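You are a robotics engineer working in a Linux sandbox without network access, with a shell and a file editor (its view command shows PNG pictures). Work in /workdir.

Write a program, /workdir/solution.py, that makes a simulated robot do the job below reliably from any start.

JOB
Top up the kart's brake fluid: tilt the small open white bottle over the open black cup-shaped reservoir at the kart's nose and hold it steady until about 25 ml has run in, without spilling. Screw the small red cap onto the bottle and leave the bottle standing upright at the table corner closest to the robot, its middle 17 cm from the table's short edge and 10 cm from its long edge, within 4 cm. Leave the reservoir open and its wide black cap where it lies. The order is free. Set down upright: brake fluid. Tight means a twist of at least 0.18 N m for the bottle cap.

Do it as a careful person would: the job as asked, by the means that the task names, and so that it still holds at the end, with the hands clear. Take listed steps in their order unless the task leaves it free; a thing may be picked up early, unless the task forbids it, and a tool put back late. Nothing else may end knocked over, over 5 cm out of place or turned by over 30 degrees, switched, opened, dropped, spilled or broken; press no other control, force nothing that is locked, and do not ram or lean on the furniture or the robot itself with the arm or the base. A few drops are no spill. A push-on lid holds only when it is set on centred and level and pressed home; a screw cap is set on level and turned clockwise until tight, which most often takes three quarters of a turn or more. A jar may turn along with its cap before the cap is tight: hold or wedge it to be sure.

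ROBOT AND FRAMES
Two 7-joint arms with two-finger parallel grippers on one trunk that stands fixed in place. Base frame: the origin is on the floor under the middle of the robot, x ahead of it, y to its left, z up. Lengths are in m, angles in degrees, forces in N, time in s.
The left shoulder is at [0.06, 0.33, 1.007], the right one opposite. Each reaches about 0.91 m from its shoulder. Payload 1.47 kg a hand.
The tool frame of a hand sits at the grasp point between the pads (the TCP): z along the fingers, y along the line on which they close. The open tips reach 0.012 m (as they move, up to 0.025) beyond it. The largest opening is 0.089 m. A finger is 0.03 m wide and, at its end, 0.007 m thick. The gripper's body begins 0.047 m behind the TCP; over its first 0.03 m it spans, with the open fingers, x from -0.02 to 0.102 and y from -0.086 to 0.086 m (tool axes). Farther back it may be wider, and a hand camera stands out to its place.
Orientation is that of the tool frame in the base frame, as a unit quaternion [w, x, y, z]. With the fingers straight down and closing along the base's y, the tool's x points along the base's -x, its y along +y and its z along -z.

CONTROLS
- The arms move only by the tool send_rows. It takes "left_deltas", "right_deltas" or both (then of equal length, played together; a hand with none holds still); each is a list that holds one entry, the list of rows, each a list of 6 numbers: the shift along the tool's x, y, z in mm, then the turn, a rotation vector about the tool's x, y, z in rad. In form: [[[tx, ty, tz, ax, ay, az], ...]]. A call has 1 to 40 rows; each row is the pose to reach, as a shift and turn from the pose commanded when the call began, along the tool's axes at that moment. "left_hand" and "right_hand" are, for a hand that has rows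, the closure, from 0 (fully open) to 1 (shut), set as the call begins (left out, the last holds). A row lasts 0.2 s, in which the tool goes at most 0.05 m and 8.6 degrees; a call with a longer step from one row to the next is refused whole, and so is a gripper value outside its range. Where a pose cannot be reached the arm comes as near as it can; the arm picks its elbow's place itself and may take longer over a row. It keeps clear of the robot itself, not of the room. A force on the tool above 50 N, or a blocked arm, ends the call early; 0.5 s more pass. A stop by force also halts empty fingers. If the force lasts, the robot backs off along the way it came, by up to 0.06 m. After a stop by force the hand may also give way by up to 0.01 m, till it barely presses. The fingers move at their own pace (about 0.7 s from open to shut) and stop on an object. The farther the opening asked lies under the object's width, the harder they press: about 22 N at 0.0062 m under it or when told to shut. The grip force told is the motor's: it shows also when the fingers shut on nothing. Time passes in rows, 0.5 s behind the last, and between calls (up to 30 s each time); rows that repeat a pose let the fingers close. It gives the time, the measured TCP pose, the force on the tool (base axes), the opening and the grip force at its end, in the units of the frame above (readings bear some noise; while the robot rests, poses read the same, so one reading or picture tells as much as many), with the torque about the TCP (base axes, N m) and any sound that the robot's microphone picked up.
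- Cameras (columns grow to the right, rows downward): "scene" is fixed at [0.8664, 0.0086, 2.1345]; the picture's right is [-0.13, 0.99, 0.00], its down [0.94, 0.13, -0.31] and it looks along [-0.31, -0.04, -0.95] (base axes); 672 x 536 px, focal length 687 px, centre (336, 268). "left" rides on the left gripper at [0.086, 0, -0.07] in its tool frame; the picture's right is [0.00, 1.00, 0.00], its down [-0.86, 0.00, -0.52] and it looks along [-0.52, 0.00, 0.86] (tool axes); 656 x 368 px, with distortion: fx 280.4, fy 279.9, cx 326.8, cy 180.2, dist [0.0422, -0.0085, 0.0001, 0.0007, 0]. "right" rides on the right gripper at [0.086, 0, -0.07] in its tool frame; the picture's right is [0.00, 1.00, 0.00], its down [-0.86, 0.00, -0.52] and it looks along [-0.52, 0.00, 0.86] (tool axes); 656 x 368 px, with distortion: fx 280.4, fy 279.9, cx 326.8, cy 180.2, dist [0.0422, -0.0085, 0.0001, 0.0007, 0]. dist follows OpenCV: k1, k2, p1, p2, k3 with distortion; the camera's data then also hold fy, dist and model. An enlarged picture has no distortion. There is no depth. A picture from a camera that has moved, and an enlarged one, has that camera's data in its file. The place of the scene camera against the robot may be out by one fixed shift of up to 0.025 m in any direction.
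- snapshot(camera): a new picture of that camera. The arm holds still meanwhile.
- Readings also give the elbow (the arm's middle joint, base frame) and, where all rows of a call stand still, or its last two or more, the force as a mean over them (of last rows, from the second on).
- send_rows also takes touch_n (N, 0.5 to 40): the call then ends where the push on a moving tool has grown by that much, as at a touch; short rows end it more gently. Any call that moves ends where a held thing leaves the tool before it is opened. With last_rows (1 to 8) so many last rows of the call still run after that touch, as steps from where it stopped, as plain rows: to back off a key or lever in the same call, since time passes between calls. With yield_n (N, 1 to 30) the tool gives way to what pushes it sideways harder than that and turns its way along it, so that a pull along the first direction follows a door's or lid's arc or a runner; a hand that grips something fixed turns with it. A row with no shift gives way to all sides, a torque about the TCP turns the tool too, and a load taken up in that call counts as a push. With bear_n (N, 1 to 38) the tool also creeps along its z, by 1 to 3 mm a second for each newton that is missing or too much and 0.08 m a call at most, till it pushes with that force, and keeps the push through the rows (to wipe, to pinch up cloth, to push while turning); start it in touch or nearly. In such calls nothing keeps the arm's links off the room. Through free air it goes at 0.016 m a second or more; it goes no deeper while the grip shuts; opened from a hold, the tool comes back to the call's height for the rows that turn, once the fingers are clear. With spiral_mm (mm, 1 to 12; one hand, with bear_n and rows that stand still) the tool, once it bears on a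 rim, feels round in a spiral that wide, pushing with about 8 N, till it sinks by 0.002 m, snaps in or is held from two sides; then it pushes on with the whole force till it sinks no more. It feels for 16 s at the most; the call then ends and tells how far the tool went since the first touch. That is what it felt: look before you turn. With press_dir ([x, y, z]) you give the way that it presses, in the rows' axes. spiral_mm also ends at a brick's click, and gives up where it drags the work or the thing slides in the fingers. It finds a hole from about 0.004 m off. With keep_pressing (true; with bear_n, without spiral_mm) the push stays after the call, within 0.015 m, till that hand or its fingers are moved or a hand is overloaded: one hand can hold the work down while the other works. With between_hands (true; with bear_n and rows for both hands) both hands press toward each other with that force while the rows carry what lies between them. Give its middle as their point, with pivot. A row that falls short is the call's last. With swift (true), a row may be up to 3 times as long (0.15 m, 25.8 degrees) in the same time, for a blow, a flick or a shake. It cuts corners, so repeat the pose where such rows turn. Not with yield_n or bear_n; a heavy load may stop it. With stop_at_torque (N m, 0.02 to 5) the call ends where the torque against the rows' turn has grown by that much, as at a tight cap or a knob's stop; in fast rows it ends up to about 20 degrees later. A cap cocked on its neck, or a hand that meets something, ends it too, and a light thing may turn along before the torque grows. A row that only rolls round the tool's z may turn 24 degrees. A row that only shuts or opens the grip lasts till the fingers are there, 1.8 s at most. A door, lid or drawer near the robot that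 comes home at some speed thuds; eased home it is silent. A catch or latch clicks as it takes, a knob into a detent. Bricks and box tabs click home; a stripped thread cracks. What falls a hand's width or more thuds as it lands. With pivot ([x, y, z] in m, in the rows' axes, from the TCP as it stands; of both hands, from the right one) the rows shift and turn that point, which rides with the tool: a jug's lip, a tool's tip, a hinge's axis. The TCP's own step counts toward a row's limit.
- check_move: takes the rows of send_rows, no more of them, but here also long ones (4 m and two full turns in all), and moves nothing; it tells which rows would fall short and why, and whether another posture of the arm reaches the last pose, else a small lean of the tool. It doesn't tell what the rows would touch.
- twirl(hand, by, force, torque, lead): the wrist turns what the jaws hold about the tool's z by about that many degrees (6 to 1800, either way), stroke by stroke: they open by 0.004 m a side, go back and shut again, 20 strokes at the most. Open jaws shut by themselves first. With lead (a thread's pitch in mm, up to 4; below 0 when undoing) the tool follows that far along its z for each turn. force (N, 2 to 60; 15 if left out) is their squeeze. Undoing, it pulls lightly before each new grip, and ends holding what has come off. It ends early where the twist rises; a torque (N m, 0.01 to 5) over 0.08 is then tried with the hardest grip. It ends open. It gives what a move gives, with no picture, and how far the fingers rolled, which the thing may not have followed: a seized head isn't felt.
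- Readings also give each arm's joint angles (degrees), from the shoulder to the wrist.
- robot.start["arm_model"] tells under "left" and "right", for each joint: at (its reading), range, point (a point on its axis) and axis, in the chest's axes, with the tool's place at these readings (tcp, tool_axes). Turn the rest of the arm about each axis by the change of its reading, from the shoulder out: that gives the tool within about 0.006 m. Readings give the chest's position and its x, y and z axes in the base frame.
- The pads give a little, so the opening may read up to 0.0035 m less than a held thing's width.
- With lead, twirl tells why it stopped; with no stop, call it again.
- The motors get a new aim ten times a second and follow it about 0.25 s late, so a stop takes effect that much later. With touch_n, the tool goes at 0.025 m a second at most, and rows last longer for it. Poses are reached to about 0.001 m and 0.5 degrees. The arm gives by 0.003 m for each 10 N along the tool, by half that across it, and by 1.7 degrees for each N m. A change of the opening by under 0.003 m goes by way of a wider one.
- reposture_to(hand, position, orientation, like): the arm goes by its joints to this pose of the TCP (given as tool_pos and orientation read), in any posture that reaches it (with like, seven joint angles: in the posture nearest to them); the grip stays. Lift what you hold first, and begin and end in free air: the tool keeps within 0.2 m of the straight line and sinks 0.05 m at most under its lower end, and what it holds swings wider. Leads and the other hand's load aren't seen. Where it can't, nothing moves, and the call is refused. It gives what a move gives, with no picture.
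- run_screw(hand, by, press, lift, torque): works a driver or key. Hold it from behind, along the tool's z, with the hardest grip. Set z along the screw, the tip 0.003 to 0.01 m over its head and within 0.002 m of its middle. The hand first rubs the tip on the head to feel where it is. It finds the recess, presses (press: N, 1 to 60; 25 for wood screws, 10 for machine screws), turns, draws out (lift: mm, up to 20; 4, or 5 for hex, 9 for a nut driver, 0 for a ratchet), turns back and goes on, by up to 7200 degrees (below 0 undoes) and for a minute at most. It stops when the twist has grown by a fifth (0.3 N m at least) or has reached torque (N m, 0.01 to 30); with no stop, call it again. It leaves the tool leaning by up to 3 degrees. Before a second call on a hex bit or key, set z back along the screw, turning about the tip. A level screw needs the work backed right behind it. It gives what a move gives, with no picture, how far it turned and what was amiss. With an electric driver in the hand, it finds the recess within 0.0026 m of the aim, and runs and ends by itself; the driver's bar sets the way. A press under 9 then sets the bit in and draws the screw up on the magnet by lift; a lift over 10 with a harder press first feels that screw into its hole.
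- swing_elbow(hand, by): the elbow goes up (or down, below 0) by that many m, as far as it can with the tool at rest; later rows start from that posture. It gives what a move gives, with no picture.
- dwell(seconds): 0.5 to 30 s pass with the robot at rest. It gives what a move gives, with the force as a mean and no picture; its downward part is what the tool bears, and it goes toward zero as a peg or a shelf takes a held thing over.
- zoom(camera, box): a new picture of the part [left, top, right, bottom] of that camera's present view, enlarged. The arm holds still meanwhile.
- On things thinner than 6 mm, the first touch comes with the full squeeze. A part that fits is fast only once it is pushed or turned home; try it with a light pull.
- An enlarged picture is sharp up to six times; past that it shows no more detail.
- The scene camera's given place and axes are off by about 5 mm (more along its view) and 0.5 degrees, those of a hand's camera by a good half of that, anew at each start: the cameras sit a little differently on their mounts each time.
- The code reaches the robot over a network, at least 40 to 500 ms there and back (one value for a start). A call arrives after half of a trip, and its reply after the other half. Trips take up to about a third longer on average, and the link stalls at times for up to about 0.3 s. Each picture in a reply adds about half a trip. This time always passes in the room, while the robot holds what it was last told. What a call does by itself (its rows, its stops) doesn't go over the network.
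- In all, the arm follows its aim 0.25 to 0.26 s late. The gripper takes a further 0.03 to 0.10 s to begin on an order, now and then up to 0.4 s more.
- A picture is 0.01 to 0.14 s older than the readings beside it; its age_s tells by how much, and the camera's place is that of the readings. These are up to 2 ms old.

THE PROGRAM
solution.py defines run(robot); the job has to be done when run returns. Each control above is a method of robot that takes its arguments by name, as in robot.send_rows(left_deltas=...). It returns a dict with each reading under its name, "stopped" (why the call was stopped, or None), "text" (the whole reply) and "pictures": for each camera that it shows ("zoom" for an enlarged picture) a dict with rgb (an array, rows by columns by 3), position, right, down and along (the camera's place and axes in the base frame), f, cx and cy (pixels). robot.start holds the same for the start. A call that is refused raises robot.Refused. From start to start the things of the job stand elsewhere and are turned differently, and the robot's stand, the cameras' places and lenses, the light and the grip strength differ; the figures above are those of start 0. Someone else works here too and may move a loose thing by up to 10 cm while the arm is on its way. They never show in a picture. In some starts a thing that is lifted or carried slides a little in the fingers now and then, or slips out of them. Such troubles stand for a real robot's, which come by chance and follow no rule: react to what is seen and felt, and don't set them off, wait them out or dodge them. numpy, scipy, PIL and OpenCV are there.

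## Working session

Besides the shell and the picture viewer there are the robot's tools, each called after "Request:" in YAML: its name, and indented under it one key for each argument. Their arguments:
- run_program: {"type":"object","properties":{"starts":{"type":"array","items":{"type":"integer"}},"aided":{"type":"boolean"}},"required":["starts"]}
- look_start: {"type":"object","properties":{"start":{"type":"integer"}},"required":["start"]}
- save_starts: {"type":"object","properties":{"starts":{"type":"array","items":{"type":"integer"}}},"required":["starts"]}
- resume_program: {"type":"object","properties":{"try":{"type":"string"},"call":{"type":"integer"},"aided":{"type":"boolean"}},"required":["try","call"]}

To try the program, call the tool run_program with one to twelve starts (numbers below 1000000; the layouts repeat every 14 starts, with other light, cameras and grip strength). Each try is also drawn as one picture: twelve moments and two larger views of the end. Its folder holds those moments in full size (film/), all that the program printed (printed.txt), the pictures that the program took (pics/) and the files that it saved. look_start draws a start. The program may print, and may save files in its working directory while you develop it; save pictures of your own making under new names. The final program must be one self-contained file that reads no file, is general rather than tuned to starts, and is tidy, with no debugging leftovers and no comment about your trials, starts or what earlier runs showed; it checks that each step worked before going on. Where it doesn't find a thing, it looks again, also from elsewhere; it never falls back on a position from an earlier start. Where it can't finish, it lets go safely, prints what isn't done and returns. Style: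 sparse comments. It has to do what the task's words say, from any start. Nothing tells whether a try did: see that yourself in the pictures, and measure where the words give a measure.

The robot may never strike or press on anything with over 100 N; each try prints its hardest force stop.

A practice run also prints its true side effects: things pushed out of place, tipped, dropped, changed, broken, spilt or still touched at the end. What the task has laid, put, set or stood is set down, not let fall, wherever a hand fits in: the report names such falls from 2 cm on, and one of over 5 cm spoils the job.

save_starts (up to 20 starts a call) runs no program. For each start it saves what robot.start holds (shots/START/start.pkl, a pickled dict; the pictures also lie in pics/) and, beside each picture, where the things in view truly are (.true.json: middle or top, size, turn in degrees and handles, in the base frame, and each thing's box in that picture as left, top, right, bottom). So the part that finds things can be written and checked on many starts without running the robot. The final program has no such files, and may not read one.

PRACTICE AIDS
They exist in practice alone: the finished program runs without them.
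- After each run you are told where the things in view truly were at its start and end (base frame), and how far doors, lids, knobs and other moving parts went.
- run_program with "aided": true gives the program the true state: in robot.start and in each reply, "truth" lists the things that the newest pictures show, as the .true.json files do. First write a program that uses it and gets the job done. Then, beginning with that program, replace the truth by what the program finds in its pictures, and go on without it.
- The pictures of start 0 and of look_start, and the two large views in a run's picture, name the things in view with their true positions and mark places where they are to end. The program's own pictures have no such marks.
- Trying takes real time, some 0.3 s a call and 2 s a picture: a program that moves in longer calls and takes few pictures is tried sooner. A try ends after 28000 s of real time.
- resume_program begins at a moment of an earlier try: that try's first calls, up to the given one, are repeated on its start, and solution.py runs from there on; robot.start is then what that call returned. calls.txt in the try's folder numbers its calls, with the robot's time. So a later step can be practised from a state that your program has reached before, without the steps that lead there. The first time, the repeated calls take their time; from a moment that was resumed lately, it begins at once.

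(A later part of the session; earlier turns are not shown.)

```bash
cd /workdir && cat src/a_geom.py src/b_vision.py
```

```text
"""Tops up the kart's brake fluid, screws the cap on the bottle and stands it at the table corner.

The left hand holds the bottle from the side. The right hand watches the level in the
reservoir with its camera, then fetches the cap and screws it on.
"""
from collections import namedtuple
from contextlib import suppress

import cv2
import numpy as np
from scipy.ndimage import gaussian_filter1d, map_coordinates
from scipy.spatial.transform import Rotation, Slerp

UP = np.array([0.0, 0.0, 1.0])
TABLE_Z = 0.92

# Round things: (height, radius) pairs from foot to top, and the radius of the opening.
Shape = namedtuple("Shape", "profile bore")
BOTTLE = Shape(np.array([[0, 0.027], [0.003, 0.0298], [0.085, 0.0298], [0.1053, 0.014], [0.12, 0.014]]), 0.012)
CAP = Shape(np.array([[0, 0.0171], [0.018, 0.0171]]), 0)
RESERVOIR = Shape(np.array([[-0.035, 0.03], [0, 0.03]]), 0.027)
RIM_Z = TABLE_Z + 0.262
BOTTLE_HEIGHT, BOTTLE_WIDTH, CAP_WIDTH = 0.12, 0.059, 0.035


class Failed(Exception):
    pass


class Refused(Failed):
    pass


def norm(v):
    return float(np.linalg.norm(v))


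def unit(v):
    return np.asarray(v, float) / np.linalg.norm(v, axis=-1, keepdims=True)


def heading(yaw):
    return np.array([np.cos(np.radians(yaw)), np.sin(np.radians(yaw)), 0.0])


def bearing(v):
    return float(np.degrees(np.arctan2(v[1], v[0])))


def angle(a, b):
    return float(np.degrees(np.arccos(np.clip(unit(a) @ unit(b), -1, 1))))


def turn(axis, degrees):
    return Rotation.from_rotvec(unit(axis) * np.radians(degrees)).as_matrix()


def swing(a, b):
    """The shortest rotation that takes direction a to b."""
    return turn(np.cross(a, b), angle(a, b)) if 1e-3 < angle(a, b) else np.eye(3)


def at_height(p, z):
    return np.array([p[0], p[1], z])


def ring(radius, n=48):
    a = np.linspace(0, 2 * np.pi, n, endpoint=False)
    return radius * np.c_[np.cos(a), np.sin(a), np.zeros(n)]


def patch(centre, reach, step):
    """A level disc of points."""
    k = np.arange(-round(reach / step), round(reach / step) + 1) * step
    x, y = np.meshgrid(k, k)
    keep = np.hypot(x, y) <= reach
    return centre + np.c_[x[keep], y[keep], np.zeros(keep.sum())]


class View:
    """A picture with its camera."""

    def __init__(self, picture):
        self.rgb = np.asarray(picture["rgb"], np.float32)
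        self.eye = np.array(picture["position"], float)
        self.axes = np.array([picture[k] for k in ("right", "down", "along")], float)
        self.focal = np.array([picture["f"], picture.get("fy", picture["f"])], float)
        self.centre = np.array([picture["cx"], picture["cy"]], float) - 0.5
        self.dist = np.array(picture.get("dist", np.zeros(5)), float)
        self.log = np.log(cv2.GaussianBlur(self.rgb, (0, 0), 0.7) + 12)
        red, self.green, self.blue = cv2.split(self.log)
        self.yellow = self.green - self.blue
        self.white = self.blue - 2 * self.yellow
        self.red = red - self.green - np.abs(self.yellow)

    def project(self, points):
        d = (np.asarray(points) - self.eye) @ self.axes.T
        xy = d[..., :2] / np.maximum(d[..., 2:], 1e-3)
        r = np.minimum((xy ** 2).sum(-1, keepdims=True), 3)
        k1, k2, _, _, k3 = self.dist
        return self.centre + self.focal * xy * (1 + r * (k1 + r * (k2 + r * k3)))

    def on_plane(self, pixel, z):
        seen = (np.asarray(pixel, float) - self.centre) / self.focal
        xy = cv2.undistortPoints(seen.reshape(1, 1, 2), np.eye(3), self.dist).ravel()
        ray = np.r_[xy, 1] @ self.axes
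        return self.eye + ray * (z - self.eye[2]) / ray[2]

    def sees(self, points, margin=0):
        uv = self.project(points)
        return ((uv >= margin) & (uv <= np.array(self.rgb.shape[1::-1]) - 1 - margin)).all(-1)

    def scale(self, point):
        """Pixels a metre at that point."""
        return self.focal[0] / max((point - self.eye) @ self.axes[2], 0.02)

    def wood(self):
        """Yellowness and brightness of the table top, which fills much of the picture."""
        yellow = np.percentile(self.yellow[self.green > np.percentile(self.green, 35)], 90)
        return yellow, np.median(self.green[np.abs(self.yellow - yellow) < 0.06])


def sample(image, uv):
    return map_coordinates(np.asarray(image, np.float32), [uv[..., 1], uv[..., 0]], order=1, mode="nearest")


def outline(shape, foot, axis, eye, step=0.004):
    """The visible edges of a round thing: their points, directions and outward normals."""
    frame = swing(UP, axis)
    eye = (eye - foot) @ frame
    heights, radii = shape.profile.T
    out = ring(1, int(2 * np.pi * radii.mean() / step))
    around = np.cross(UP, out)
    parts, normals = [], [0 * out - UP]
    for h0, h1, r0, slope in zip(heights, heights[1:], radii, np.diff(radii) / np.diff(heights)):
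        normals.append(unit(out - slope * UP))
        grazing = (r0 + slope * (eye[2] - h0)) / max(norm(eye[:2]), 1e-6)
        for side in (-1, 1) if abs(grazing) < 1 else ():
            d = heading(bearing(eye) + side * np.degrees(np.arccos(grazing)))
            h = np.arange(h0 + step / 2, h1, step)[:, None]
            parts.append(np.broadcast_arrays(d * (r0 + slope * (h - h0)) + UP * h, UP + d * slope, d - slope * UP))
    normals.append(0 * out + UP)
    for (h, r), below, above in zip(shape.profile, normals, normals[1:]):
        edge = out * r + UP * h
        keep = ((eye - edge) * below).sum(1) * ((eye - edge) * above).sum(1) < 0
        parts.append((edge[keep], around[keep], (below + above)[keep]))
    if shape.bore and eye[2] > heights[-1]:
        parts.append((out * shape.bore + UP * heights[-1], around, -out))
    points, along, outward = (np.vstack(p) for p in zip(*parts))
    rays = points[:, None] + unit(eye - points)[:, None] * np.linspace(0.002, 0.12, 40)[:, None]
    solid = np.interp(rays[..., 2], heights, radii, left=0, right=0) - 0.0003
    free = (np.hypot(rays[..., 0], rays[..., 1]) > solid).all(1)
    return foot + points[free] @ frame.T, along[free] @ frame.T, outward[free] @ frame.T


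def picture_normals(view, points, along, outward):
    uv = view.project(points)
    normal = unit(view.project(points + 1e-4 * along) - uv + 1e-12)[:, ::-1] * [1, -1]
    return normal * np.sign(((view.project(points + 1e-4 * outward) - uv) * normal).sum(1))[:, None]


def edge_field(image, blur, floor=0.03):
    """Each pixel's edge normal as a doubled angle; its length nears 1 on a clean edge."""
    gx, gy = (cv2.Sobel(image, cv2.CV_32F, *d, scale=0.125) for d in ((1, 0), (0, 1)))
    xx, yy, xy = (np.atleast_3d(a).mean(-1) for a in (gx * gx, gy * gy, gx * gy))
    field = np.dstack([xx - yy, 2 * xy]) / (xx + yy + floor ** 2)[..., None]
    return cv2.copyMakeBorder(cv2.GaussianBlur(field, (0, 0), blur), 1, 1, 1, 1, cv2.BORDER_CONSTANT, value=0)


def search(view, shape, places, step, axis=UP):
    """How well the thing's outline matches the picture at each of the places, which lie step apart."""
    mid = places.mean(0)
    field = edge_field(view.log, max(0.7, 0.4 * step * view.scale(mid)))
    scores = np.zeros(len(places))
    tiles = np.unique(np.floor(places / (0.1 * norm(mid - view.eye))), axis=0, return_inverse=True)[1].ravel()
    for tile in range(tiles.max() + 1):
        group = places[tiles == tile]
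        points, along, outward = outline(shape, group.mean(0), axis, view.eye)
        if len(points):
            nx, ny = picture_normals(view, points, along, outward).T
            uv = np.rint(view.project(points + (group - group.mean(0))[:, None])) + 1
            u, v = np.moveaxis(np.clip(uv, 0, np.array(field.shape[1::-1]) - 1).astype(int), -1, 0)
            scores[tiles == tile] = (field[v, u] * np.c_[nx * nx - ny * ny, 2 * nx * ny]).sum(-1).mean(-1)
    return scores


def peaks(places, scores, count, apart):
    scores = scores.copy()
    for _ in range(count):
        best = int(np.argmax(scores))
        if np.isfinite(scores[best]):
            yield places[best]
        scores[np.linalg.norm(places - places[best], axis=1) < apart] = -np.inf


Fit = namedtuple("Fit", "foot axis quality")


def fit(view, image, shape, foot, axis=UP, slack=(0.02, 0.02, 0.005), lean=0.001, reach=0.004, signed=True, hidden=None):
    """Draws the outline onto the edges of a one-channel image in which the thing is bright (if signed).

    slack (m) and lean (rad) tell how far the place and the axis may be from the given ones.
    Edges on the hidden pixels are left out.
    """
    trust = 1 / np.r_[slack, lean, lean, lean]
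    moved = np.zeros(6)
    mid = shape.profile[:, 0].mean()
    centre, quality = foot + axis * mid, 0.0
    scale = view.scale(centre)
    grain = max(0.6, 0.00025 * scale)
    for span in np.geomspace(max(reach * scale, 4 * grain), 3 * grain, 6):
        points, along, outward = outline(shape, centre - axis * mid, axis, view.eye, 0.0015)
        seen = view.sees(points, 3)
        if hidden is not None:
            seen &= sample(cv2.dilate(hidden.astype(np.uint8), np.ones((int(span) + 3,) * 2)), view.project(points)) < 0.5
        if seen.sum() < 20:
            return Fit(foot, axis, 0.0)
        points, normal = points[seen], picture_normals(view, points, along, outward)[seen]
        uv = view.project(points)
        t = np.linspace(-span, span, 41)
        strips = sample(image, uv[:, None] + normal[:, None] * t[:, None])
        drop = -gaussian_filter1d(strips, max(grain / (t[1] - t[0]), 0.7), axis=1, order=1, mode="nearest")
        drop = (drop if signed else np.abs(drop)) * grain / (t[1] - t[0])
        best = np.argmax((drop * (1 - 0.5 * (t / span) ** 2))[:, 1:-1], axis=1) + 1
        a, b, c = (drop[np.arange(len(uv)), best + k] for k in (-1, 0, 1))
        miss = t[best] + (t[1] - t[0]) * np.clip((a - c) / np.minimum(2 * (a - 2 * b + c), -1e-9), -1, 1)
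        strength = np.clip(b / 0.04, 0, 1) ** 2
        motions = [np.eye(3)[k] for k in range(3)] + [np.cross(np.eye(3)[k], points - centre) for k in range(3)]
        jacobian = np.array([((view.project(points + 1e-5 * m) - uv) * normal).sum(1) / 1e-5 for m in motions]).T
        change = np.zeros(6)
        for width in np.geomspace(span, max(grain, span / 4), 6):
            w = strength / (1 + ((miss - jacobian @ change) / width) ** 2) ** 2 / (3 * grain) ** 2
            change = np.linalg.solve(jacobian.T * w @ jacobian + np.diag(trust ** 2),
                                     jacobian.T * w @ miss - trust ** 2 * moved)
        moved += change
        centre, axis = centre + change[:3], Rotation.from_rotvec(change[3:]).apply(axis)
        quality = float(np.mean(np.sqrt(strength) * (np.abs(miss - jacobian @ change) < 1.5 * grain)))
    return Fit(centre - axis * mid, axis, quality)


def best_fit(fits):
    """The first of the fits that is beyond doubt, else the best; None if all are poor."""
    best = None
    for found in fits:
        if found.quality > 0.8:
            return found
        if found.quality > (best.quality if best else 0.45):
            best = found
    return best


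class Table:
    """The table corner nearest the robot, and the directions of the two edges that meet there."""

    def __init__(self, corner, edges):
        self.corner, self.edges = corner, edges

    def places(self, z, step, margin=0.0, depth=0.65):
        k = np.arange(-margin, depth, step)
        return at_height(self.corner, z) + np.dstack(np.meshgrid(k, k)).reshape(-1, 2) @ self.edges

    def inset(self, points):
        return ((points - self.corner) @ self.edges.T).min(-1)


def find_table(view):
    cell = 0.004
    x, y = np.meshgrid(np.arange(0, 1.2, cell), np.arange(-0.8, 0.8, cell), indexing="ij")
    grid = np.dstack([x, y, np.full(x.shape, TABLE_Z)])
    yellow, green = view.wood()
    wood = (view.yellow > yellow - 0.14) & (view.green > green - 0.3) & (view.red < 0)
    wood = view.sees(grid) & (sample(wood, view.project(grid)) > 0.5)
    wood = cv2.morphologyEx(wood.astype(np.uint8), cv2.MORPH_OPEN, np.ones((3, 3)))
    if wood.sum() < 3000:
        return None
    border = max(cv2.findContours(wood, cv2.RETR_EXTERNAL, cv2.CHAIN_APPROX_NONE)[0], key=cv2.contourArea)
    border = grid[border[:, 0, 1], border[:, 0, 0]]
    nearest = border[np.argmin(np.hypot(border[:, 0], border[:, 1]))]
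    border = border[np.linalg.norm(border - nearest, axis=1) < 0.45]
    table, support = None, 600
    for yaw in np.arange(-110, 20, 0.5):
        edges = np.array([heading(yaw), heading(yaw + 90)])
        depth = border @ edges.T
        low = np.percentile(depth, 8, axis=0)
        count = (np.abs(depth - low) < cell).sum(0).prod()
        if count > support:
            table, support = Table(at_height(low @ edges, TABLE_Z), edges), count
    return table


def share(view, mask, places, skin):
    """For each place, the share of the skin's points that fall on the mask."""
    points = places[:, None] + skin
    return (sample(mask, view.project(points)) * view.sees(points)).mean(1)


def fit_bottle(view, foot, axis=UP, **options):
    return fit(view, view.white, BOTTLE, foot, axis, hidden=view.red > 0.2, **options)


def find_bottle(view, places, step):
    yellow, green = view.wood()
    pale = share(view, (view.yellow < yellow - 0.14) & (view.green > green - 0.7), places, ring(0.022, 12) + UP * 0.092)
    places, pale = places[pale > 0.4], pale[pale > 0.4]
    if not len(places):
        return None
    scores = search(view, BOTTLE, places, step) + 0.2 * pale
    if view.axes[2, 2] < -0.8:
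        scores += 0.3 * share(view, view.green < green - 0.8, places, ring(0.006, 6) + UP * BOTTLE_HEIGHT)
    return best_fit(fit_bottle(view, place) for place in peaks(places, scores, 5, 0.008))


def find_cap(view, table, z=TABLE_Z):
    """The cap as a red spot of the right size over the table."""
    count, _, stats, centres = cv2.connectedComponentsWithStats((view.red > 0.2).astype(np.uint8))
    fits = []
    for k in range(1, count):
        foot = view.on_plane(centres[k], z + 0.009) - UP * 0.009
        size = np.sqrt(stats[k, cv2.CC_STAT_AREA]) / view.scale(foot)
        if 0.018 < size < 0.045 and table.inset(foot) > -0.03 and norm(foot[:2] - table.corner[:2]) < 0.7:
            fits.append(fit(view, view.red, CAP, foot, reach=0.006))
    return best_fit(fits)


def find_reservoir(view, places, step):
    """The places that look most like the black cup, the best first."""
    bright = np.percentile(view.green, 75)
    black = share(view, view.green < bright - 1.0, places, np.vstack([ring(0.025, 12), ring(0.02, 12)]))
    places, black = places[black > 0.15], black[black > 0.15]
    if not len(places):
        return []
    return list(peaks(places, search(view, RESERVOIR, places, step) + 0.2 * black, 3, 0.03))


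def liquid_depth(view, rim, near=None):
    """How far under the rim the liquid meets the far wall, and how strong that edge is."""
    depths = np.arange(0.004, 0.05, 0.0001) if near is None else near + np.arange(-0.007, 0.002, 0.0001)
    away = bearing(rim - view.eye)
    arc = np.array([heading(away + a) for a in np.linspace(-50, 50, 61)]) * RESERVOIR.bore
    wall = sample(view.green, view.project(rim + arc - UP * depths[:, None, None]))
    edge = np.abs(np.median(gaussian_filter1d(wall, 4, axis=0, order=1, mode="nearest"), axis=1)) * 10
    return depths[np.argmax(edge)], edge.max()
```

```bash
cd /workdir && cat src/c_arm.py
```

```text
def side_grip(yaw, pitch=5):
    """Fingers nearly level and pointing along yaw, the camera on top."""
    z = heading(yaw) * np.cos(np.radians(pitch)) - UP * np.sin(np.radians(pitch))
    y = heading(yaw - 90)
    return np.array([np.cross(y, z), y, z]).T


def top_grip(yaw, lean=0):
    """Fingers down, the camera looking towards yaw; with lean, the fingers point that way too."""
    return side_grip(yaw + 180, 90 + lean)


class Chain:
    """The arm's joints, as robot.start gives them."""

    def __init__(self, model, chest):
        self.zero, self.limits = np.array(model["at"]), np.array(model["range"])
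        self.points, self.axes = np.array(model["point"]) + chest, unit(model["axis"])
        self.tcp, self.tool = np.array(model["tcp"]) + chest, np.array(model["tool_axes"]).T

    def pose(self, joints):
        R, shift, points, axes = np.eye(3), np.zeros(3), [], []
        turns = Rotation.from_rotvec(self.axes * np.radians(joints - self.zero)[:, None]).as_matrix()
        for point, axis, r in zip(self.points, self.axes, turns):
            points.append(R @ point + shift)
            axes.append(R @ axis)
            shift, R = shift + R @ (point - r @ point), R @ r
        return R @ self.tcp + shift, R @ self.tool, np.array(points), np.array(axes)

    def solve(self, p, R, joints):
        joints = np.array(joints, float)
        for _ in range(100):
            tcp, tool, points, axes = self.pose(joints)
            error = np.r_[p - tcp, 0.3 * Rotation.from_matrix(R @ tool.T).as_rotvec()]
            if norm(error) < 3e-4:
                return joints
            jacobian = np.vstack([np.cross(axes, tcp - points).T, 0.3 * axes.T])
            change = jacobian.T @ np.linalg.solve(jacobian @ jacobian.T + 1e-4 * np.eye(6), error)
            joints = np.clip(joints + np.degrees(change / max(1, np.abs(change).max() / 0.3)), *self.limits.T)
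        return None


def rotation_between(a, b):
    return float(np.degrees(Rotation.from_matrix(a.T @ b).magnitude()))


def glide(poses, step, spin):
    """Poses at most step (m) and spin (degrees) apart along the given ones, easing in and out."""
    lengths = [max(norm(b[0] - a[0]) / step, rotation_between(a[1], b[1]) / spin, 1e-6) for a, b in zip(poses, poses[1:])]
    marks = np.r_[0, np.cumsum(lengths)]
    speeds = np.array([1 / 3])
    while speeds.sum() < marks[-1]:
        k = np.arange(1, len(speeds) + 2)
        speeds = np.minimum(1, np.minimum(k, k[::-1]) / 3)
    at = np.minimum(np.cumsum(speeds) / speeds.sum() * marks[-1], marks[-1])
    places = np.array([np.interp(at, marks, c) for c in np.transpose([p for p, _ in poses])]).T
    return list(zip(places, Slerp(marks, Rotation.from_matrix([R for _, R in poses]))(at).as_matrix()))


class Link:
    """The robot and its newest readings."""

    def __init__(self, robot):
        self.robot, self.readings = robot, dict(robot.start)

    def call(self, name, **arguments):
        try:
            reply = getattr(self.robot, name)(**arguments)
        except self.robot.Refused as why:
            raise Refused(f"{name} was refused: {why}") from why
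        self.readings.update(reply)
        return reply

    def look(self, camera):
        return View(self.call("snapshot", camera=camera)["pictures"][camera])

    def zoom(self, camera, box):
        return View(self.call("zoom", camera=camera, box=box)["pictures"]["zoom"])


class Arm:
    def __init__(self, link, side):
        self.link, self.side = link, side
        self.chain = Chain(link.readings["arm_model"][side], link.readings["chest position"])
        self.shoulder = self.chain.points[0]

    def read(self, name):
        return np.array(self.link.readings[f"{self.side}_{name}"], float)

    @property
    def place(self):
        return self.read("tool_pos")

    @property
    def axes(self):
        return Rotation.from_quat(np.roll(self.read("orientation"), -1)).as_matrix()

    @property
    def wrist(self):
        return self.read("joint angles")[6]

    def holds(self, width):
        return self.read("grip_force") > 5 and abs(self.read("opening") - width) < 0.007

    def send(self, rows, closure=None, **options):
        """True if the call ended at what it was told to feel for."""
        if closure is not None:
            options[f"{self.side}_hand"] = closure
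        options[f"{self.side}_deltas"] = [np.asarray(rows, float).tolist()]
        stopped = self.link.call("send_rows", **options)["stopped"]
        if stopped and not {"touch_n", "stop_at_torque", "spiral_mm"} & set(options):
            raise Failed(f"the {self.side} arm was stopped: {stopped}")
        return bool(stopped)

    def move(self, *poses, step=0.045, spin=7, short=0.01, **options):
        """Goes through the poses; fails if it ends more than short from the last."""
        path = glide([(self.place, self.axes), *poses], step, spin)
        for part in np.array_split(np.arange(len(path)), -(-len(path) // 36)):
            p0, R0 = self.place, self.axes
            rows = [np.r_[(path[k][0] - p0) @ R0 * 1000, Rotation.from_matrix(R0.T @ path[k][1]).as_rotvec()] for k in part]
            if self.send(rows, **options):
                return True
            p, R = path[part[-1]]
            if norm(self.place - p) > short or rotation_between(self.axes, R) > 400 * short:
                raise Failed(f"the {self.side} arm does not reach {p.round(2)}")
        return False

    def shift(self, by, **options):
        return self.move((self.place + by, self.axes), **options)

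    def roll(self, degrees, spin=23, shift=(0, 0, 0), **options):
        parts = np.linspace(0, 1, int(abs(degrees) / spin) + 2)[1:]
        return self.send(np.outer(parts, np.r_[1000 * (shift @ self.axes), 0, 0, np.radians(degrees)]), **options)

    def grip(self, closure):
        self.send(np.zeros((1, 6)), closure)

    def reposture(self, joints):
        place, axes = self.chain.pose(joints)[:2]
        orientation = np.roll(Rotation.from_matrix(axes).as_quat(), 1)
        stopped = self.link.call("reposture_to", hand=self.side, position=place.tolist(),
                                 orientation=orientation.tolist(), like=joints.tolist())["stopped"]
        if stopped:
            raise Failed(f"the {self.side} arm was stopped: {stopped}")

    def take_posture(self, p, R, like):
        """Goes to the pose in the posture nearest to like, by steps that keep the way short."""
        end = self.chain.solve(p, R, like)
        for stride in (80, 55, 120, 400) if end is not None else ():
            start = self.read("joint angles")
            for joints in np.linspace(start, end, int(np.abs(end - start).max() / stride) + 2)[1:]:
                with suppress(Refused):
                    self.reposture(joints)
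            if norm(self.place - p) < 0.02 and np.abs(self.read("joint angles") - end).max() < 60:
                return
        raise Failed(f"the {self.side} arm does not get into the posture it needs")
```

```bash
cd /workdir && sed -n 1,330p src/d_job.py
```

```text
DOSE = 25.0  # ml
AFTER_RUN = 3.0  # ml that are still on their way when the bottle tilts back
EMPTY_BOTTLE = 30.0  # g
DENSITY = 1.05  # g/ml
GOAL_FROM_SHORT_EDGE, GOAL_FROM_LONG_EDGE = 0.17, 0.10
TIGHT, TWIST = 0.18, 0.3  # N m: what counts as tight, and what to aim for
CAP_GRIP = 0.028  # TCP over the cap's foot
CAP_SINK = 0.012  # how far the cap drops over the neck before the thread takes it
CAP_CLEAR = 0.35  # closure that clears the cap
THREAD_PITCH = 0.004

# Poses in free air, some with joint angles that suit the work that follows.
LEFT_READY = (np.array([0.44, 0.04, 1.2]), side_grip(0), [14, -21, 27, 125, -100, 33, 115])
LEFT_ASIDE = (np.array([0.44, 0.3, 1.26]), side_grip(22))
RIGHT_LEVEL = (np.array([0.42, -0.36, 1.32]), side_grip(50, 21), [-40, -30, 10, 110, 65, 80, -70])
RIGHT_DOWN = (np.array([0.42, -0.3, 1.2]), top_grip(-30), [10, -12, 3, 100, 0, 95, -140])
LOOKOUTS = {"left": [(np.array([0.44, 0.04, 1.32]), side_grip(-5, 48)), (LEFT_READY[0], side_grip(-20, 28))],
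            "right": [(RIGHT_DOWN[0], top_grip(-15)), (np.array([0.45, -0.1, 1.15]), top_grip(-10))]}

CAMERA_AT = np.array([0.086, 0, -0.07])
CAMERA_DIP = 31.2  # degrees towards the fingers

# The gripper, as boxes in the tool's frame: fingers, links, body, camera.
GRIPPER = [((-0.016, 0.016), (-0.046, 0.046), (-0.03, 0.025)), ((-0.016, 0.016), (-0.062, 0.062), (-0.045, -0.02)),
           ((-0.016, 0.016), (-0.08, 0.08), (-0.08, -0.04)), ((-0.04, 0.04), (-0.052, 0.052), (-0.15, -0.047)),
           ((0.066, 0.118), (-0.023, 0.023), (-0.102, -0.057))]


def box_points(box, step=0.005):
    return np.stack(np.meshgrid(*(np.linspace(a, b, int((b - a) / step) + 2) for a, b in box)), -1).reshape(-1, 3)


def spill_tilt(ml):
    """The tilt at which the bottle, filled with that much, begins to run."""
    x, y, z = box_points(((-0.03, 0.03), (-0.03, 0.03), (0.002, BOTTLE_HEIGHT)), 0.002).T
    inside = np.hypot(x, y) < np.interp(z, *BOTTLE.profile.T) - 0.002
    cell = np.prod([np.diff(np.unique(c))[0] for c in (x, y, z)]) * 1e6
    tilts = np.arange(100, 29, -5)
    kept = [(inside & ((z - BOTTLE_HEIGHT) * np.cos(a) < (x - BOTTLE.bore) * np.sin(a))).sum() * cell
            for a in np.radians(tilts)]
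    return float(np.interp(ml, kept, tilts))


class Pour:
    """Hand poses that keep the bottle's lip over the reservoir, as low as clears it."""

    def __init__(self, rim, yaw, foot, axis):
        self.rim, self.yaw, self.axis = at_height(rim, max(rim[2], RIM_Z)), yaw, axis
        level = side_grip(yaw)
        self.upright = swing(level @ axis, UP) @ level
        self.lip = foot + axis * BOTTLE_HEIGHT + heading(yaw - 90) @ self.upright * BOTTLE.bore
        skin = [ring(np.interp(h, *BOTTLE.profile.T), 24) + UP * h for h in np.linspace(0, BOTTLE_HEIGHT, 41)]
        self.solid = np.vstack([foot + np.vstack(skin) @ self.upright, *map(box_points, GRIPPER)]) - self.lip

    def pose(self, tilt):
        R = turn(heading(self.yaw), tilt) @ self.upright
        lip = self.rim - 0.006 * heading(self.yaw - 90)
        solid = lip - self.rim + self.solid @ R.T
        outside = np.maximum(np.hypot(solid[:, 0], solid[:, 1]) - 0.036, 0)
        return lip + UP * (0.01 - (solid[:, 2] + 6 * outside).min()) - R @ self.lip, R

    def path(self, start, end):
        return [self.pose(a) for a in np.linspace(start, end, int(abs(end - start) / 3) + 2)[1:]]

    def tilt(self, R):
        return angle(R @ self.axis, UP)


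class Job:
    def __init__(self, robot):
        self.link = Link(robot)
        self.left, self.right = Arm(self.link, "left"), Arm(self.link, "right")
        self.table = self.rim = self.bottle = None
        self.lengthwise = self.crosswise = None
        self.scene_error = np.zeros(3)
        self.left_error = np.zeros(3)  # of the left camera's place, in its tool's frame
        self.held = None  # the bottle's foot and axis in the left tool's frame
        self.first_depth = None
        self.poured = 0.0
        self.held_cap = None  # the cap's foot and axis in the right tool's frame
        self.cap_error = None  # how far from the right hand's reckoning the left camera sees the cap
        self.cap_on = False

    def on_table(self, from_short_edge, from_long_edge):
        return self.table.corner + from_short_edge * self.lengthwise + from_long_edge * self.crosswise

    @property
    def goal(self):
        return self.on_table(GOAL_FROM_SHORT_EDGE, GOAL_FROM_LONG_EDGE)

    # Looking

    def look(self, camera):
        view = self.link.look(camera)
        if camera == "scene":
            view.eye = view.eye - self.scene_error
        elif camera == "left":
            view.eye = view.eye - self.left.axes @ self.left_error
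        return view

    def seek(self, thing, arm, find):
        """Looks over the table with the scene camera, then with the hand's from two places."""
        found = find(self.look("scene"))
        for pose in LOOKOUTS[arm.side]:
            if not found:
                arm.move(pose)
                found = find(self.look(arm.side))
        if not found:
            raise Failed(f"the {thing} is not in view")
        return found

    def survey(self):
        def find(view):
            table = find_table(view)
            cups = table and find_reservoir(view, table.places(RIM_Z, 0.003, 0.06), 0.003)
            return cups and (table, cups[0])

        self.right.take_posture(*RIGHT_LEVEL)
        self.left.take_posture(*LEFT_READY)
        self.left.move(LEFT_ASIDE)
        self.table, self.rim = self.seek("table with the reservoir", self.left, find)
        # The kart lies lengthwise, so the short edge is the one by its nose.
        self.lengthwise, self.crosswise = sorted(self.table.edges, key=lambda edge: edge @ (self.rim - self.table.corner))

    def seek_bottle(self):
        places = self.table.places(TABLE_Z, 0.003, 0.02)
        return at_height(self.seek("bottle", self.left, lambda view: find_bottle(view, places, 0.003)).foot, TABLE_Z)

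    def see_bottle(self, near, reach, step):
        """The standing bottle in the left camera, whose height may be off."""
        places = np.vstack([patch(near + UP * rise, reach, step) for rise in (-0.006, 0, 0.006)])
        return find_bottle(self.look("left"), places, step)

    def check_bottle(self, view=None):
        """Measures how the bottle sits in the left hand; returns the middle of its mouth."""
        view = view or self.look("left")
        if not self.left.holds(BOTTLE_WIDTH):
            raise Failed("the bottle is not in the hand")
        p, R = self.left.place, self.left.axes
        foot, axis = self.held

        def guesses():
            yield p + R @ foot, R @ axis
            slides = box_points(((-0.035, 0.015), (0, 0), (-0.015, 0.015)), 0.002) @ R.T
            for pitch in (0, -8, 8, -16, 16):
                Q = R @ turn([0, 1, 0], pitch)
                places = p + Q @ foot + slides
                yield places[np.argmax(search(view, BOTTLE, places, 0.002, Q @ axis))], Q @ axis

        found = best_fit(fit_bottle(view, *guess, slack=(0.01,) * 3, lean=0.1) for guess in guesses())
        if not found:
            raise Failed("the bottle cannot be made out in the hand")
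        self.held = (found.foot - p) @ R, found.axis @ R
        return found.foot + found.axis * BOTTLE_HEIGHT

    # The bottle

    def approach_yaw(self, foot):
        return bearing(foot - self.left.shoulder) + 24

    def grasp_bottle(self, height):
        """Closes the left hand round the standing bottle, looking again at each stage of the way."""
        stages = [(0.13, 0.17, 0.05), (0.09, height, 0.015), (0.0, height, 0.004)]
        self.bottle, stage = self.seek_bottle(), 0
        self.left.take_posture(*LEFT_READY)
        for _ in range(12):
            back, up, tolerance = stages[stage]
            yaw = self.approach_yaw(self.bottle)
            self.left.move((at_height(self.bottle - back * heading(yaw), TABLE_Z + up), side_grip(yaw)),
                           step=0.045 if back else 0.025, closure=0.0)
            found = self.see_bottle(self.bottle, *((0.13, 0.003) if back else (0.03, 0.002)))
            if not found:
                raise Failed("the bottle is not where it was seen")
            if stage:
                self.left_error += (found.foot[2] - TABLE_Z) * UP @ self.left.axes
            moved, self.bottle = norm((found.foot - self.bottle)[:2]), at_height(found.foot, TABLE_Z)
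            if moved < tolerance and not back:
                break
            if moved < tolerance:
                stage += 1
            elif stage and moved > 0.015:
                self.back_off()
                stage = 0
        else:
            raise Failed("the bottle does not stay where it was seen")
        self.left.grip(1.0)
        self.held = (self.bottle - self.left.place) @ self.left.axes, UP @ self.left.axes
        self.check_bottle()
        # The fingers centre the bottle, so what looks off centre is the camera's error.
        foot, axis = self.held
        aside = (foot + axis * height) * [0, 1, 0]
        self.left_error += aside
        self.held = foot - aside, axis

    def back_off(self):
        """Draws the open left hand back from the bottle, and up."""
        p, R = self.left.place, self.left.axes
        ahead = heading(bearing(R[:, 2]))
        p = p - ahead * np.clip(0.12 - (self.bottle - p) @ ahead, 0.02, 0.12)
        self.left.move((p, R), (at_height(p, max(p[2], TABLE_Z + 0.18)), R))

    def lift_bottle(self):
        """Draws the bottle out from under whatever may be over it, and up."""
        p, R = self.left.place, self.left.axes
        back = -heading(bearing(R[:, 2]))
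        self.left.move((p + UP * 0.008, R), (p + 0.04 * back + UP * 0.025, R), step=0.02)
        self.check_bottle()
        self.left.move((p + 0.08 * back + UP * 0.13, R), LEFT_READY[:2])

    def stand_bottle(self, place):
        """Sets the held bottle down upright and lets go."""
        level = side_grip(self.approach_yaw(place))
        for clearance in (0.06, 0.006):
            self.check_bottle()
            foot, axis = self.held
            R = swing(level @ axis, UP) @ level
            self.left.move((place + UP * clearance - R @ foot, R))
        self.set_down()

    def set_down(self):
        if not self.left.shift(-UP * 0.035, step=0.004, touch_n=3.0):
            raise Failed("the table was not felt under the bottle")
        self.release_bottle()

    def release_bottle(self):
        self.left.grip(0.0)
        self.bottle = at_height(self.left.place, TABLE_Z)
        self.back_off()

    # Pouring

    def watch_reservoir(self):
        """Brings the right camera over the reservoir, measures the rim and returns the box to zoom to."""
        for aside, dip in ((20, 52), (10, 60), (30, 46)):
            yaw = bearing(self.rim - self.right.shoulder) + aside
            R = side_grip(yaw, dip - CAMERA_DIP)
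            self.right.move((self.rim - 0.3 * side_grip(yaw, dip)[:, 2] - R @ CAMERA_AT, R))
            view = self.look("right")
            for place in find_reservoir(view, patch(self.rim, 0.06, 0.002), 0.002):
                box = [int(c) for c in np.tile(view.project(place - UP * 0.008), 2) + [-60, -38, 60, 38]]
                close = self.link.zoom("right", box)
                rim = fit(close, close.green, RESERVOIR, place, slack=(0.01,) * 3, signed=False)
                depth, edge = liquid_depth(close, rim.foot)
                if rim.quality > 0.55 and edge > 0.15:
                    error = at_height(self.rim - rim.foot, 0)
                    self.scene_error = self.scene_error + error
                    self.table.corner, self.rim = self.table.corner - error, rim.foot
                    self.first_depth = self.first_depth or depth
                    return box
        raise Failed("the fluid in the reservoir cannot be made out")

    def gauge(self, box):
        """Reads from the level in the reservoir how much has run in; returns the time."""
        per_metre = np.pi * RESERVOIR.bore ** 2 * 1e6
        depth, edge = liquid_depth(self.link.zoom("right", box), self.rim, self.first_depth - self.poured / per_metre)
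        if edge < 0.1:
            raise Failed("the level in the reservoir is lost from view")
        self.poured = (self.first_depth - depth) * per_metre
        return self.link.readings["t"]

    def follow_slide(self, pour):
        """Plans the pour anew if the bottle has slid in the fingers."""
        self.check_bottle()
        fresh = Pour(self.rim, pour.yaw, *self.held)
        return fresh if norm(fresh.lip - pour.lip) > 0.004 else pour

    def pour(self, box, yaw):
        weight = -self.link.call("dwell", seconds=5)["left_mean force"][2]
        tilt = spill_tilt((weight / 9.81e-3 - EMPTY_BOTTLE) / DENSITY + 25)
        self.check_bottle()
        if self.held[0][0] < -0.074:
            raise Failed("the bottle has slid too far down in the fingers")
        pour = Pour(self.rim, yaw, *self.held)
        then = self.gauge(box)
        try:
            self.left.move(*pour.path(15, tilt), step=0.02, spin=5)
            for _ in range(60):
                pour = self.follow_slide(pour)
                before, now = self.poured, self.gauge(box)
                flow, then = max(self.poured - before, 0) / (now - then), now
                if self.poured + 1.5 * flow + AFTER_RUN > DOSE:
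                    break
                tilt += np.clip((DOSE - self.poured - 3.5 * flow) / 14, 0, 1.2)
                if tilt > 110:
                    raise Failed("the bottle runs dry")
                self.left.move(pour.pose(tilt), spin=2)
        finally:
            tilt = pour.tilt(self.left.axes)
            if tilt > 25:
                self.left.move(*pour.path(tilt, tilt - 10), spin=7)
                self.link.call("dwell", seconds=1)
                self.left.move(*pour.path(tilt - 10, 15), step=0.02, spin=5)

    def top_up(self):
        if self.poured > DOSE - 4:
            return
        self.right.take_posture(*RIGHT_LEVEL)
        self.grasp_bottle(0.056)
        self.lift_bottle()
        yaw = bearing(self.rim - self.left.shoulder) + 27
        before = (self.rim - 0.13 * heading(yaw) + UP * 0.1, side_grip(yaw))
        beside = (self.rim + 0.1 * heading(yaw + 100) + UP * 0.1, side_grip(yaw))
        self.left.move(before, beside)
        try:
            box = self.watch_reservoir()
            for _ in range(2):
                if self.poured < DOSE - 4:
                    self.pour(box, yaw)
                    self.left.move(beside)
                    self.gauge(box)
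        finally:
            self.left.move(beside)
            self.right.move(RIGHT_LEVEL[:2])
            self.left.move(before, LEFT_READY[:2])
        if self.poured < DOSE - 4:
            raise Failed(f"only {self.poured:.0f} ml have run in")
        self.stand_bottle(self.goal)

    # The cap

    def cap_grip(self, foot):
        """The right hand's axes for taking the cap there, clear of the bottle and the kart."""
        away = foot - self.right.shoulder
        lean = np.degrees(max(norm(away[:2]) - 0.615, 0) / 0.3)
        hand = np.vstack([box_points(box, 0.02) for box in GRIPPER[1:]])

        def clearance(R):
            points = foot + UP * CAP_GRIP + hand @ R.T
```

```bash
cd /workdir && sed -n '331,$p' src/d_job.py
```

```text
            low = points[points[:, 2] < TABLE_Z + BOTTLE_HEIGHT + 0.02]
            return min(np.hypot(*(low - self.bottle)[:, :2].T).min() - 0.03,
                       ((self.rim - points) @ self.crosswise).min() - 0.09, 0.025)

        grips = [top_grip(bearing(away) - by, lean * np.cos(np.radians(by))) for by in range(25, 180, 20)]
        return max(grips, key=clearance), lean

    def pick_cap(self):
        """Takes the cap from above, looking again at each stage of the way; returns the hand's lean."""
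        stages = [(0.08, 0.17, 0.03), (0.02, 0.085, 0.01), (0.0, 0.05, 0.004)]
        foot, stage = at_height(self.seek("cap", self.right, lambda view: find_cap(view, self.table)).foot, TABLE_Z), 0
        for _ in range(12):
            back, up, tolerance = stages[stage]
            if stage == 0:
                R, lean = self.cap_grip(foot)
                home = heading(bearing(self.right.shoulder - foot))
                above = (foot + back * home + UP * up, R)
            self.right.move((foot + back * home + UP * up, R), closure=CAP_CLEAR)
            found = find_cap(self.look("right"), self.table)
            if not found:
                raise Failed("the cap is not where it was seen")
            moved, foot = norm((found.foot - foot)[:2]), at_height(found.foot, TABLE_Z)
            if moved < tolerance and not back:
                break
            if moved < tolerance:
                stage += 1
            elif stage and moved > 0.015:
                self.right.move(above)
                stage = 0
        else:
            raise Failed("the cap does not stay where it was seen")
        self.right.move((foot + UP * 0.009 - R[:, 2] * (CAP_GRIP - 0.009), R), step=0.015)
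        self.right.grip(1.0)
        if not self.right.holds(CAP_WIDTH):
            raise Failed("the cap is not in the hand")
        self.held_cap = (foot - self.right.place) @ R * [1, 0, 1], UP @ R
        self.right.move((foot + UP * 0.05, R), (foot + 0.02 * home + UP * 0.085, R), above)
        return lean

    def cap_pose(self, place, R):
        """The pose, with axes near R, that holds the cap level with its foot at that place."""
        foot, axis = self.held_cap
        R = swing(R @ axis, UP) @ R
        return place - R @ foot, R

    def lay_cap_down(self):
        """Sets the held cap on a free spot of the table, well within reach."""
        self.left.move(LEFT_ASIDE)
        spot = self.on_table(0.06, 0.23)
        R = self.cap_grip(spot)[0]
        self.right.move(self.cap_pose(spot + UP * 0.14, R), self.cap_pose(spot + UP * 0.02, R))
        self.right.shift(-UP * 0.03, step=0.004, touch_n=3.0)
        self.right.grip(CAP_CLEAR)
        self.right.shift(UP * 0.12)

    def fetch_cap(self):
        self.left.move(LEFT_READY[:2], LEFT_ASIDE)
        self.right.take_posture(*RIGHT_DOWN)
        if self.right.holds(CAP_WIDTH):
            self.lay_cap_down()
            self.right.move(RIGHT_DOWN[:2])
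        if self.pick_cap() > 7:
            self.lay_cap_down()
            self.right.move(RIGHT_DOWN[:2])
            self.pick_cap()
        self.right.move(RIGHT_DOWN[:2])

    def see_cap(self, view, foot):
        guesses = (foot + UP * rise for rise in (0, -0.005, 0.005, -0.01))
        found = best_fit(fit(view, view.red, CAP, guess, UP, (0.01,) * 3, 0.03, 0.007) for guess in guesses)
        if not found:
            raise Failed("the cap cannot be made out over the bottle")
        return found

    def seat_cap(self):
        """Lowers the held cap over the neck of the held bottle."""
        neck = self.check_bottle()
        yaw, hover = bearing(self.left.axes[:, 2]), neck + UP * 0.013
        # Seen at two opposite rolls, the cap tells its place in the fingers from the camera's own error.
        seen = []
        for way in ([(hover + UP * 0.04, yaw), (hover, yaw)], [(hover, yaw - 90), (hover, yaw - 180)]):
            self.right.move(*(self.cap_pose(place, top_grip(roll)) for place, roll in way))
            cap = self.see_cap(self.look("left"), hover).foot
            seen.append(cap - self.right.place)
        self.cap_error = at_height(np.mean(seen, axis=0), 0)
        aim = neck + UP * 0.003
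        for _ in range(3):
            for _ in range(3):
                self.right.shift(aim - cap)
                cap = self.see_cap(self.look("left"), aim).foot
                if norm((aim - cap)[:2]) < 0.001:
                    break
            start = self.right.place
            seated = start[2] - (cap - neck)[2] - 0.6 * CAP_SINK
            self.right.shift(-UP * 0.022, step=0.004, touch_n=4.0)
            if self.right.place[2] > seated:
                self.right.send(np.zeros((1, 6)), bear_n=8, spiral_mm=4)
            if self.right.place[2] < seated and self.right.holds(CAP_WIDTH):
                self.cap_on = True
                return
            self.right.move((start, self.right.axes))
        raise Failed("the cap does not go over the neck")

    def regrip_cap(self):
        """Takes the cap on the bottle anew, centred and with the wrist turned far back."""
        foot, axis = self.held
        neck = self.left.place + self.left.axes @ (foot + axis * BOTTLE_HEIGHT)
        self.right.grip(CAP_CLEAR)
        over, R = neck + UP * 0.05, swing(self.right.axes[:, 2], -UP) @ self.right.axes
        self.right.move((at_height(self.right.place, max(self.right.place[2], over[2])), self.right.axes), (over, R))
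        self.right.roll(-160 - self.right.wrist)
        cap = self.see_cap(self.look("left"), neck - UP * CAP_SINK).foot - self.cap_error
        R = swing(self.right.axes[:, 2], -UP) @ self.right.axes
        self.right.move((cap + UP * (CAP_GRIP + 0.02), R))
        self.right.move((cap + UP * CAP_GRIP, R))
        self.right.grip(1.0)
        if not self.right.holds(CAP_WIDTH):
            raise Failed("the cap is not between the fingers")

    def screw(self, degrees, spin, **options):
        """Turns the cap along its thread, giving way to any side force."""
        give = at_height(self.right.read("force"), 0) * 3e-4
        return self.right.roll(degrees, spin, give - UP * THREAD_PITCH * degrees / 360, **options)

    def tighten(self):
        for _ in range(4):
            self.regrip_cap()
            self.right.shift(-UP * 0.001)
            while self.right.wrist < 130:
                if self.screw(min(50, 140 - self.right.wrist), 8, stop_at_torque=0.14):
                    twists = [0]
                    while len(twists) < 12 and self.right.wrist < 168 and twists[-1] < TWIST:
                        self.screw(3, 2)
                        twists.append(self.right.read("wrist_torque")[2])
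                    if twists[-1] > TWIST or min(twists[-3:]) > TIGHT + 0.04:
                        return
        raise Failed("the cap does not get tight")

    def check_cap(self):
        view = self.look("left")
        neck = self.check_bottle(view)
        cap = self.see_cap(view, neck - UP * 0.015)
        if (neck - cap.foot)[2] < CAP_SINK or angle(cap.axis, self.left.axes @ self.held[1]) > 7:
            raise Failed("the cap is not home on the neck")

    def close_bottle(self):
        if not self.cap_on:
            self.fetch_cap()
        self.grasp_bottle(0.052)
        if not self.cap_on:
            self.seat_cap()
        self.tighten()
        self.clear_right()
        self.check_cap()
        self.release_bottle()

    # The whole

    def put_away(self):
        """Makes sure that the bottle stands at the corner."""
        for _ in range(3):
            found = self.see_bottle(self.goal, 0.04, 0.003)
            if found and norm((found.foot - self.goal)[:2]) < 0.015:
                return
            self.grasp_bottle(0.056)
            self.lift_bottle()
            self.stand_bottle(self.goal)
        raise Failed("the bottle does not stay at the corner")

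    def clear_right(self):
        if self.cap_on or not self.right.holds(CAP_WIDTH):
            self.right.grip(CAP_CLEAR)
        if self.right.axes[2, 2] > -0.8:
            self.right.move(RIGHT_LEVEL[:2])
            return
        self.right.shift(UP * 0.035)
        p = self.right.place
        self.right.move((at_height(p + 0.2 * (RIGHT_DOWN[0] - p), max(p[2], TABLE_Z + 0.19)), self.right.axes))
        self.right.take_posture(*RIGHT_DOWN)

    def clear_left(self):
        if not self.left.holds(BOTTLE_WIDTH):
            if self.bottle is not None and self.left.place[2] < TABLE_Z + 0.16:
                self.left.grip(0.0)
                self.back_off()
        elif self.left.place[2] < TABLE_Z + 0.085:
            self.set_down()
        else:
            self.left.move((at_height(self.left.place, max(self.left.place[2], TABLE_Z + 0.19)), self.left.axes))
            self.stand_bottle(self.goal)
        self.left.move(LEFT_READY[:2], LEFT_ASIDE)

    def attempt(self, step, tries):
        """After each failure, sets the bottle down and brings both hands into free air."""
        for _ in range(tries):
            try:
                step()
                return True
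            except (Failed, ValueError) as why:
                print(f"{step.__name__}: {why}")
            for clear in (self.clear_right, self.clear_left):
                try:
                    clear()
                except (Failed, ValueError) as why:
                    print(f"{clear.__name__}: {why}")
        return False


def run(robot):
    job = Job(robot)
    steps = [(job.survey, "finding the table and the reservoir"), (job.top_up, "topping up the reservoir"),
             (job.close_bottle, "screwing the cap on"), (job.put_away, "standing the bottle at the corner")]
    while steps and job.attempt(steps[0][0], 5):
        steps.pop(0)
    if steps and job.right.holds(CAP_WIDTH):
        job.attempt(job.lay_cap_down, 1)
    print("Not done: " + ", ".join(name for _, name in steps) if steps else f"Done: {job.poured:.0f} ml have run in.")
```

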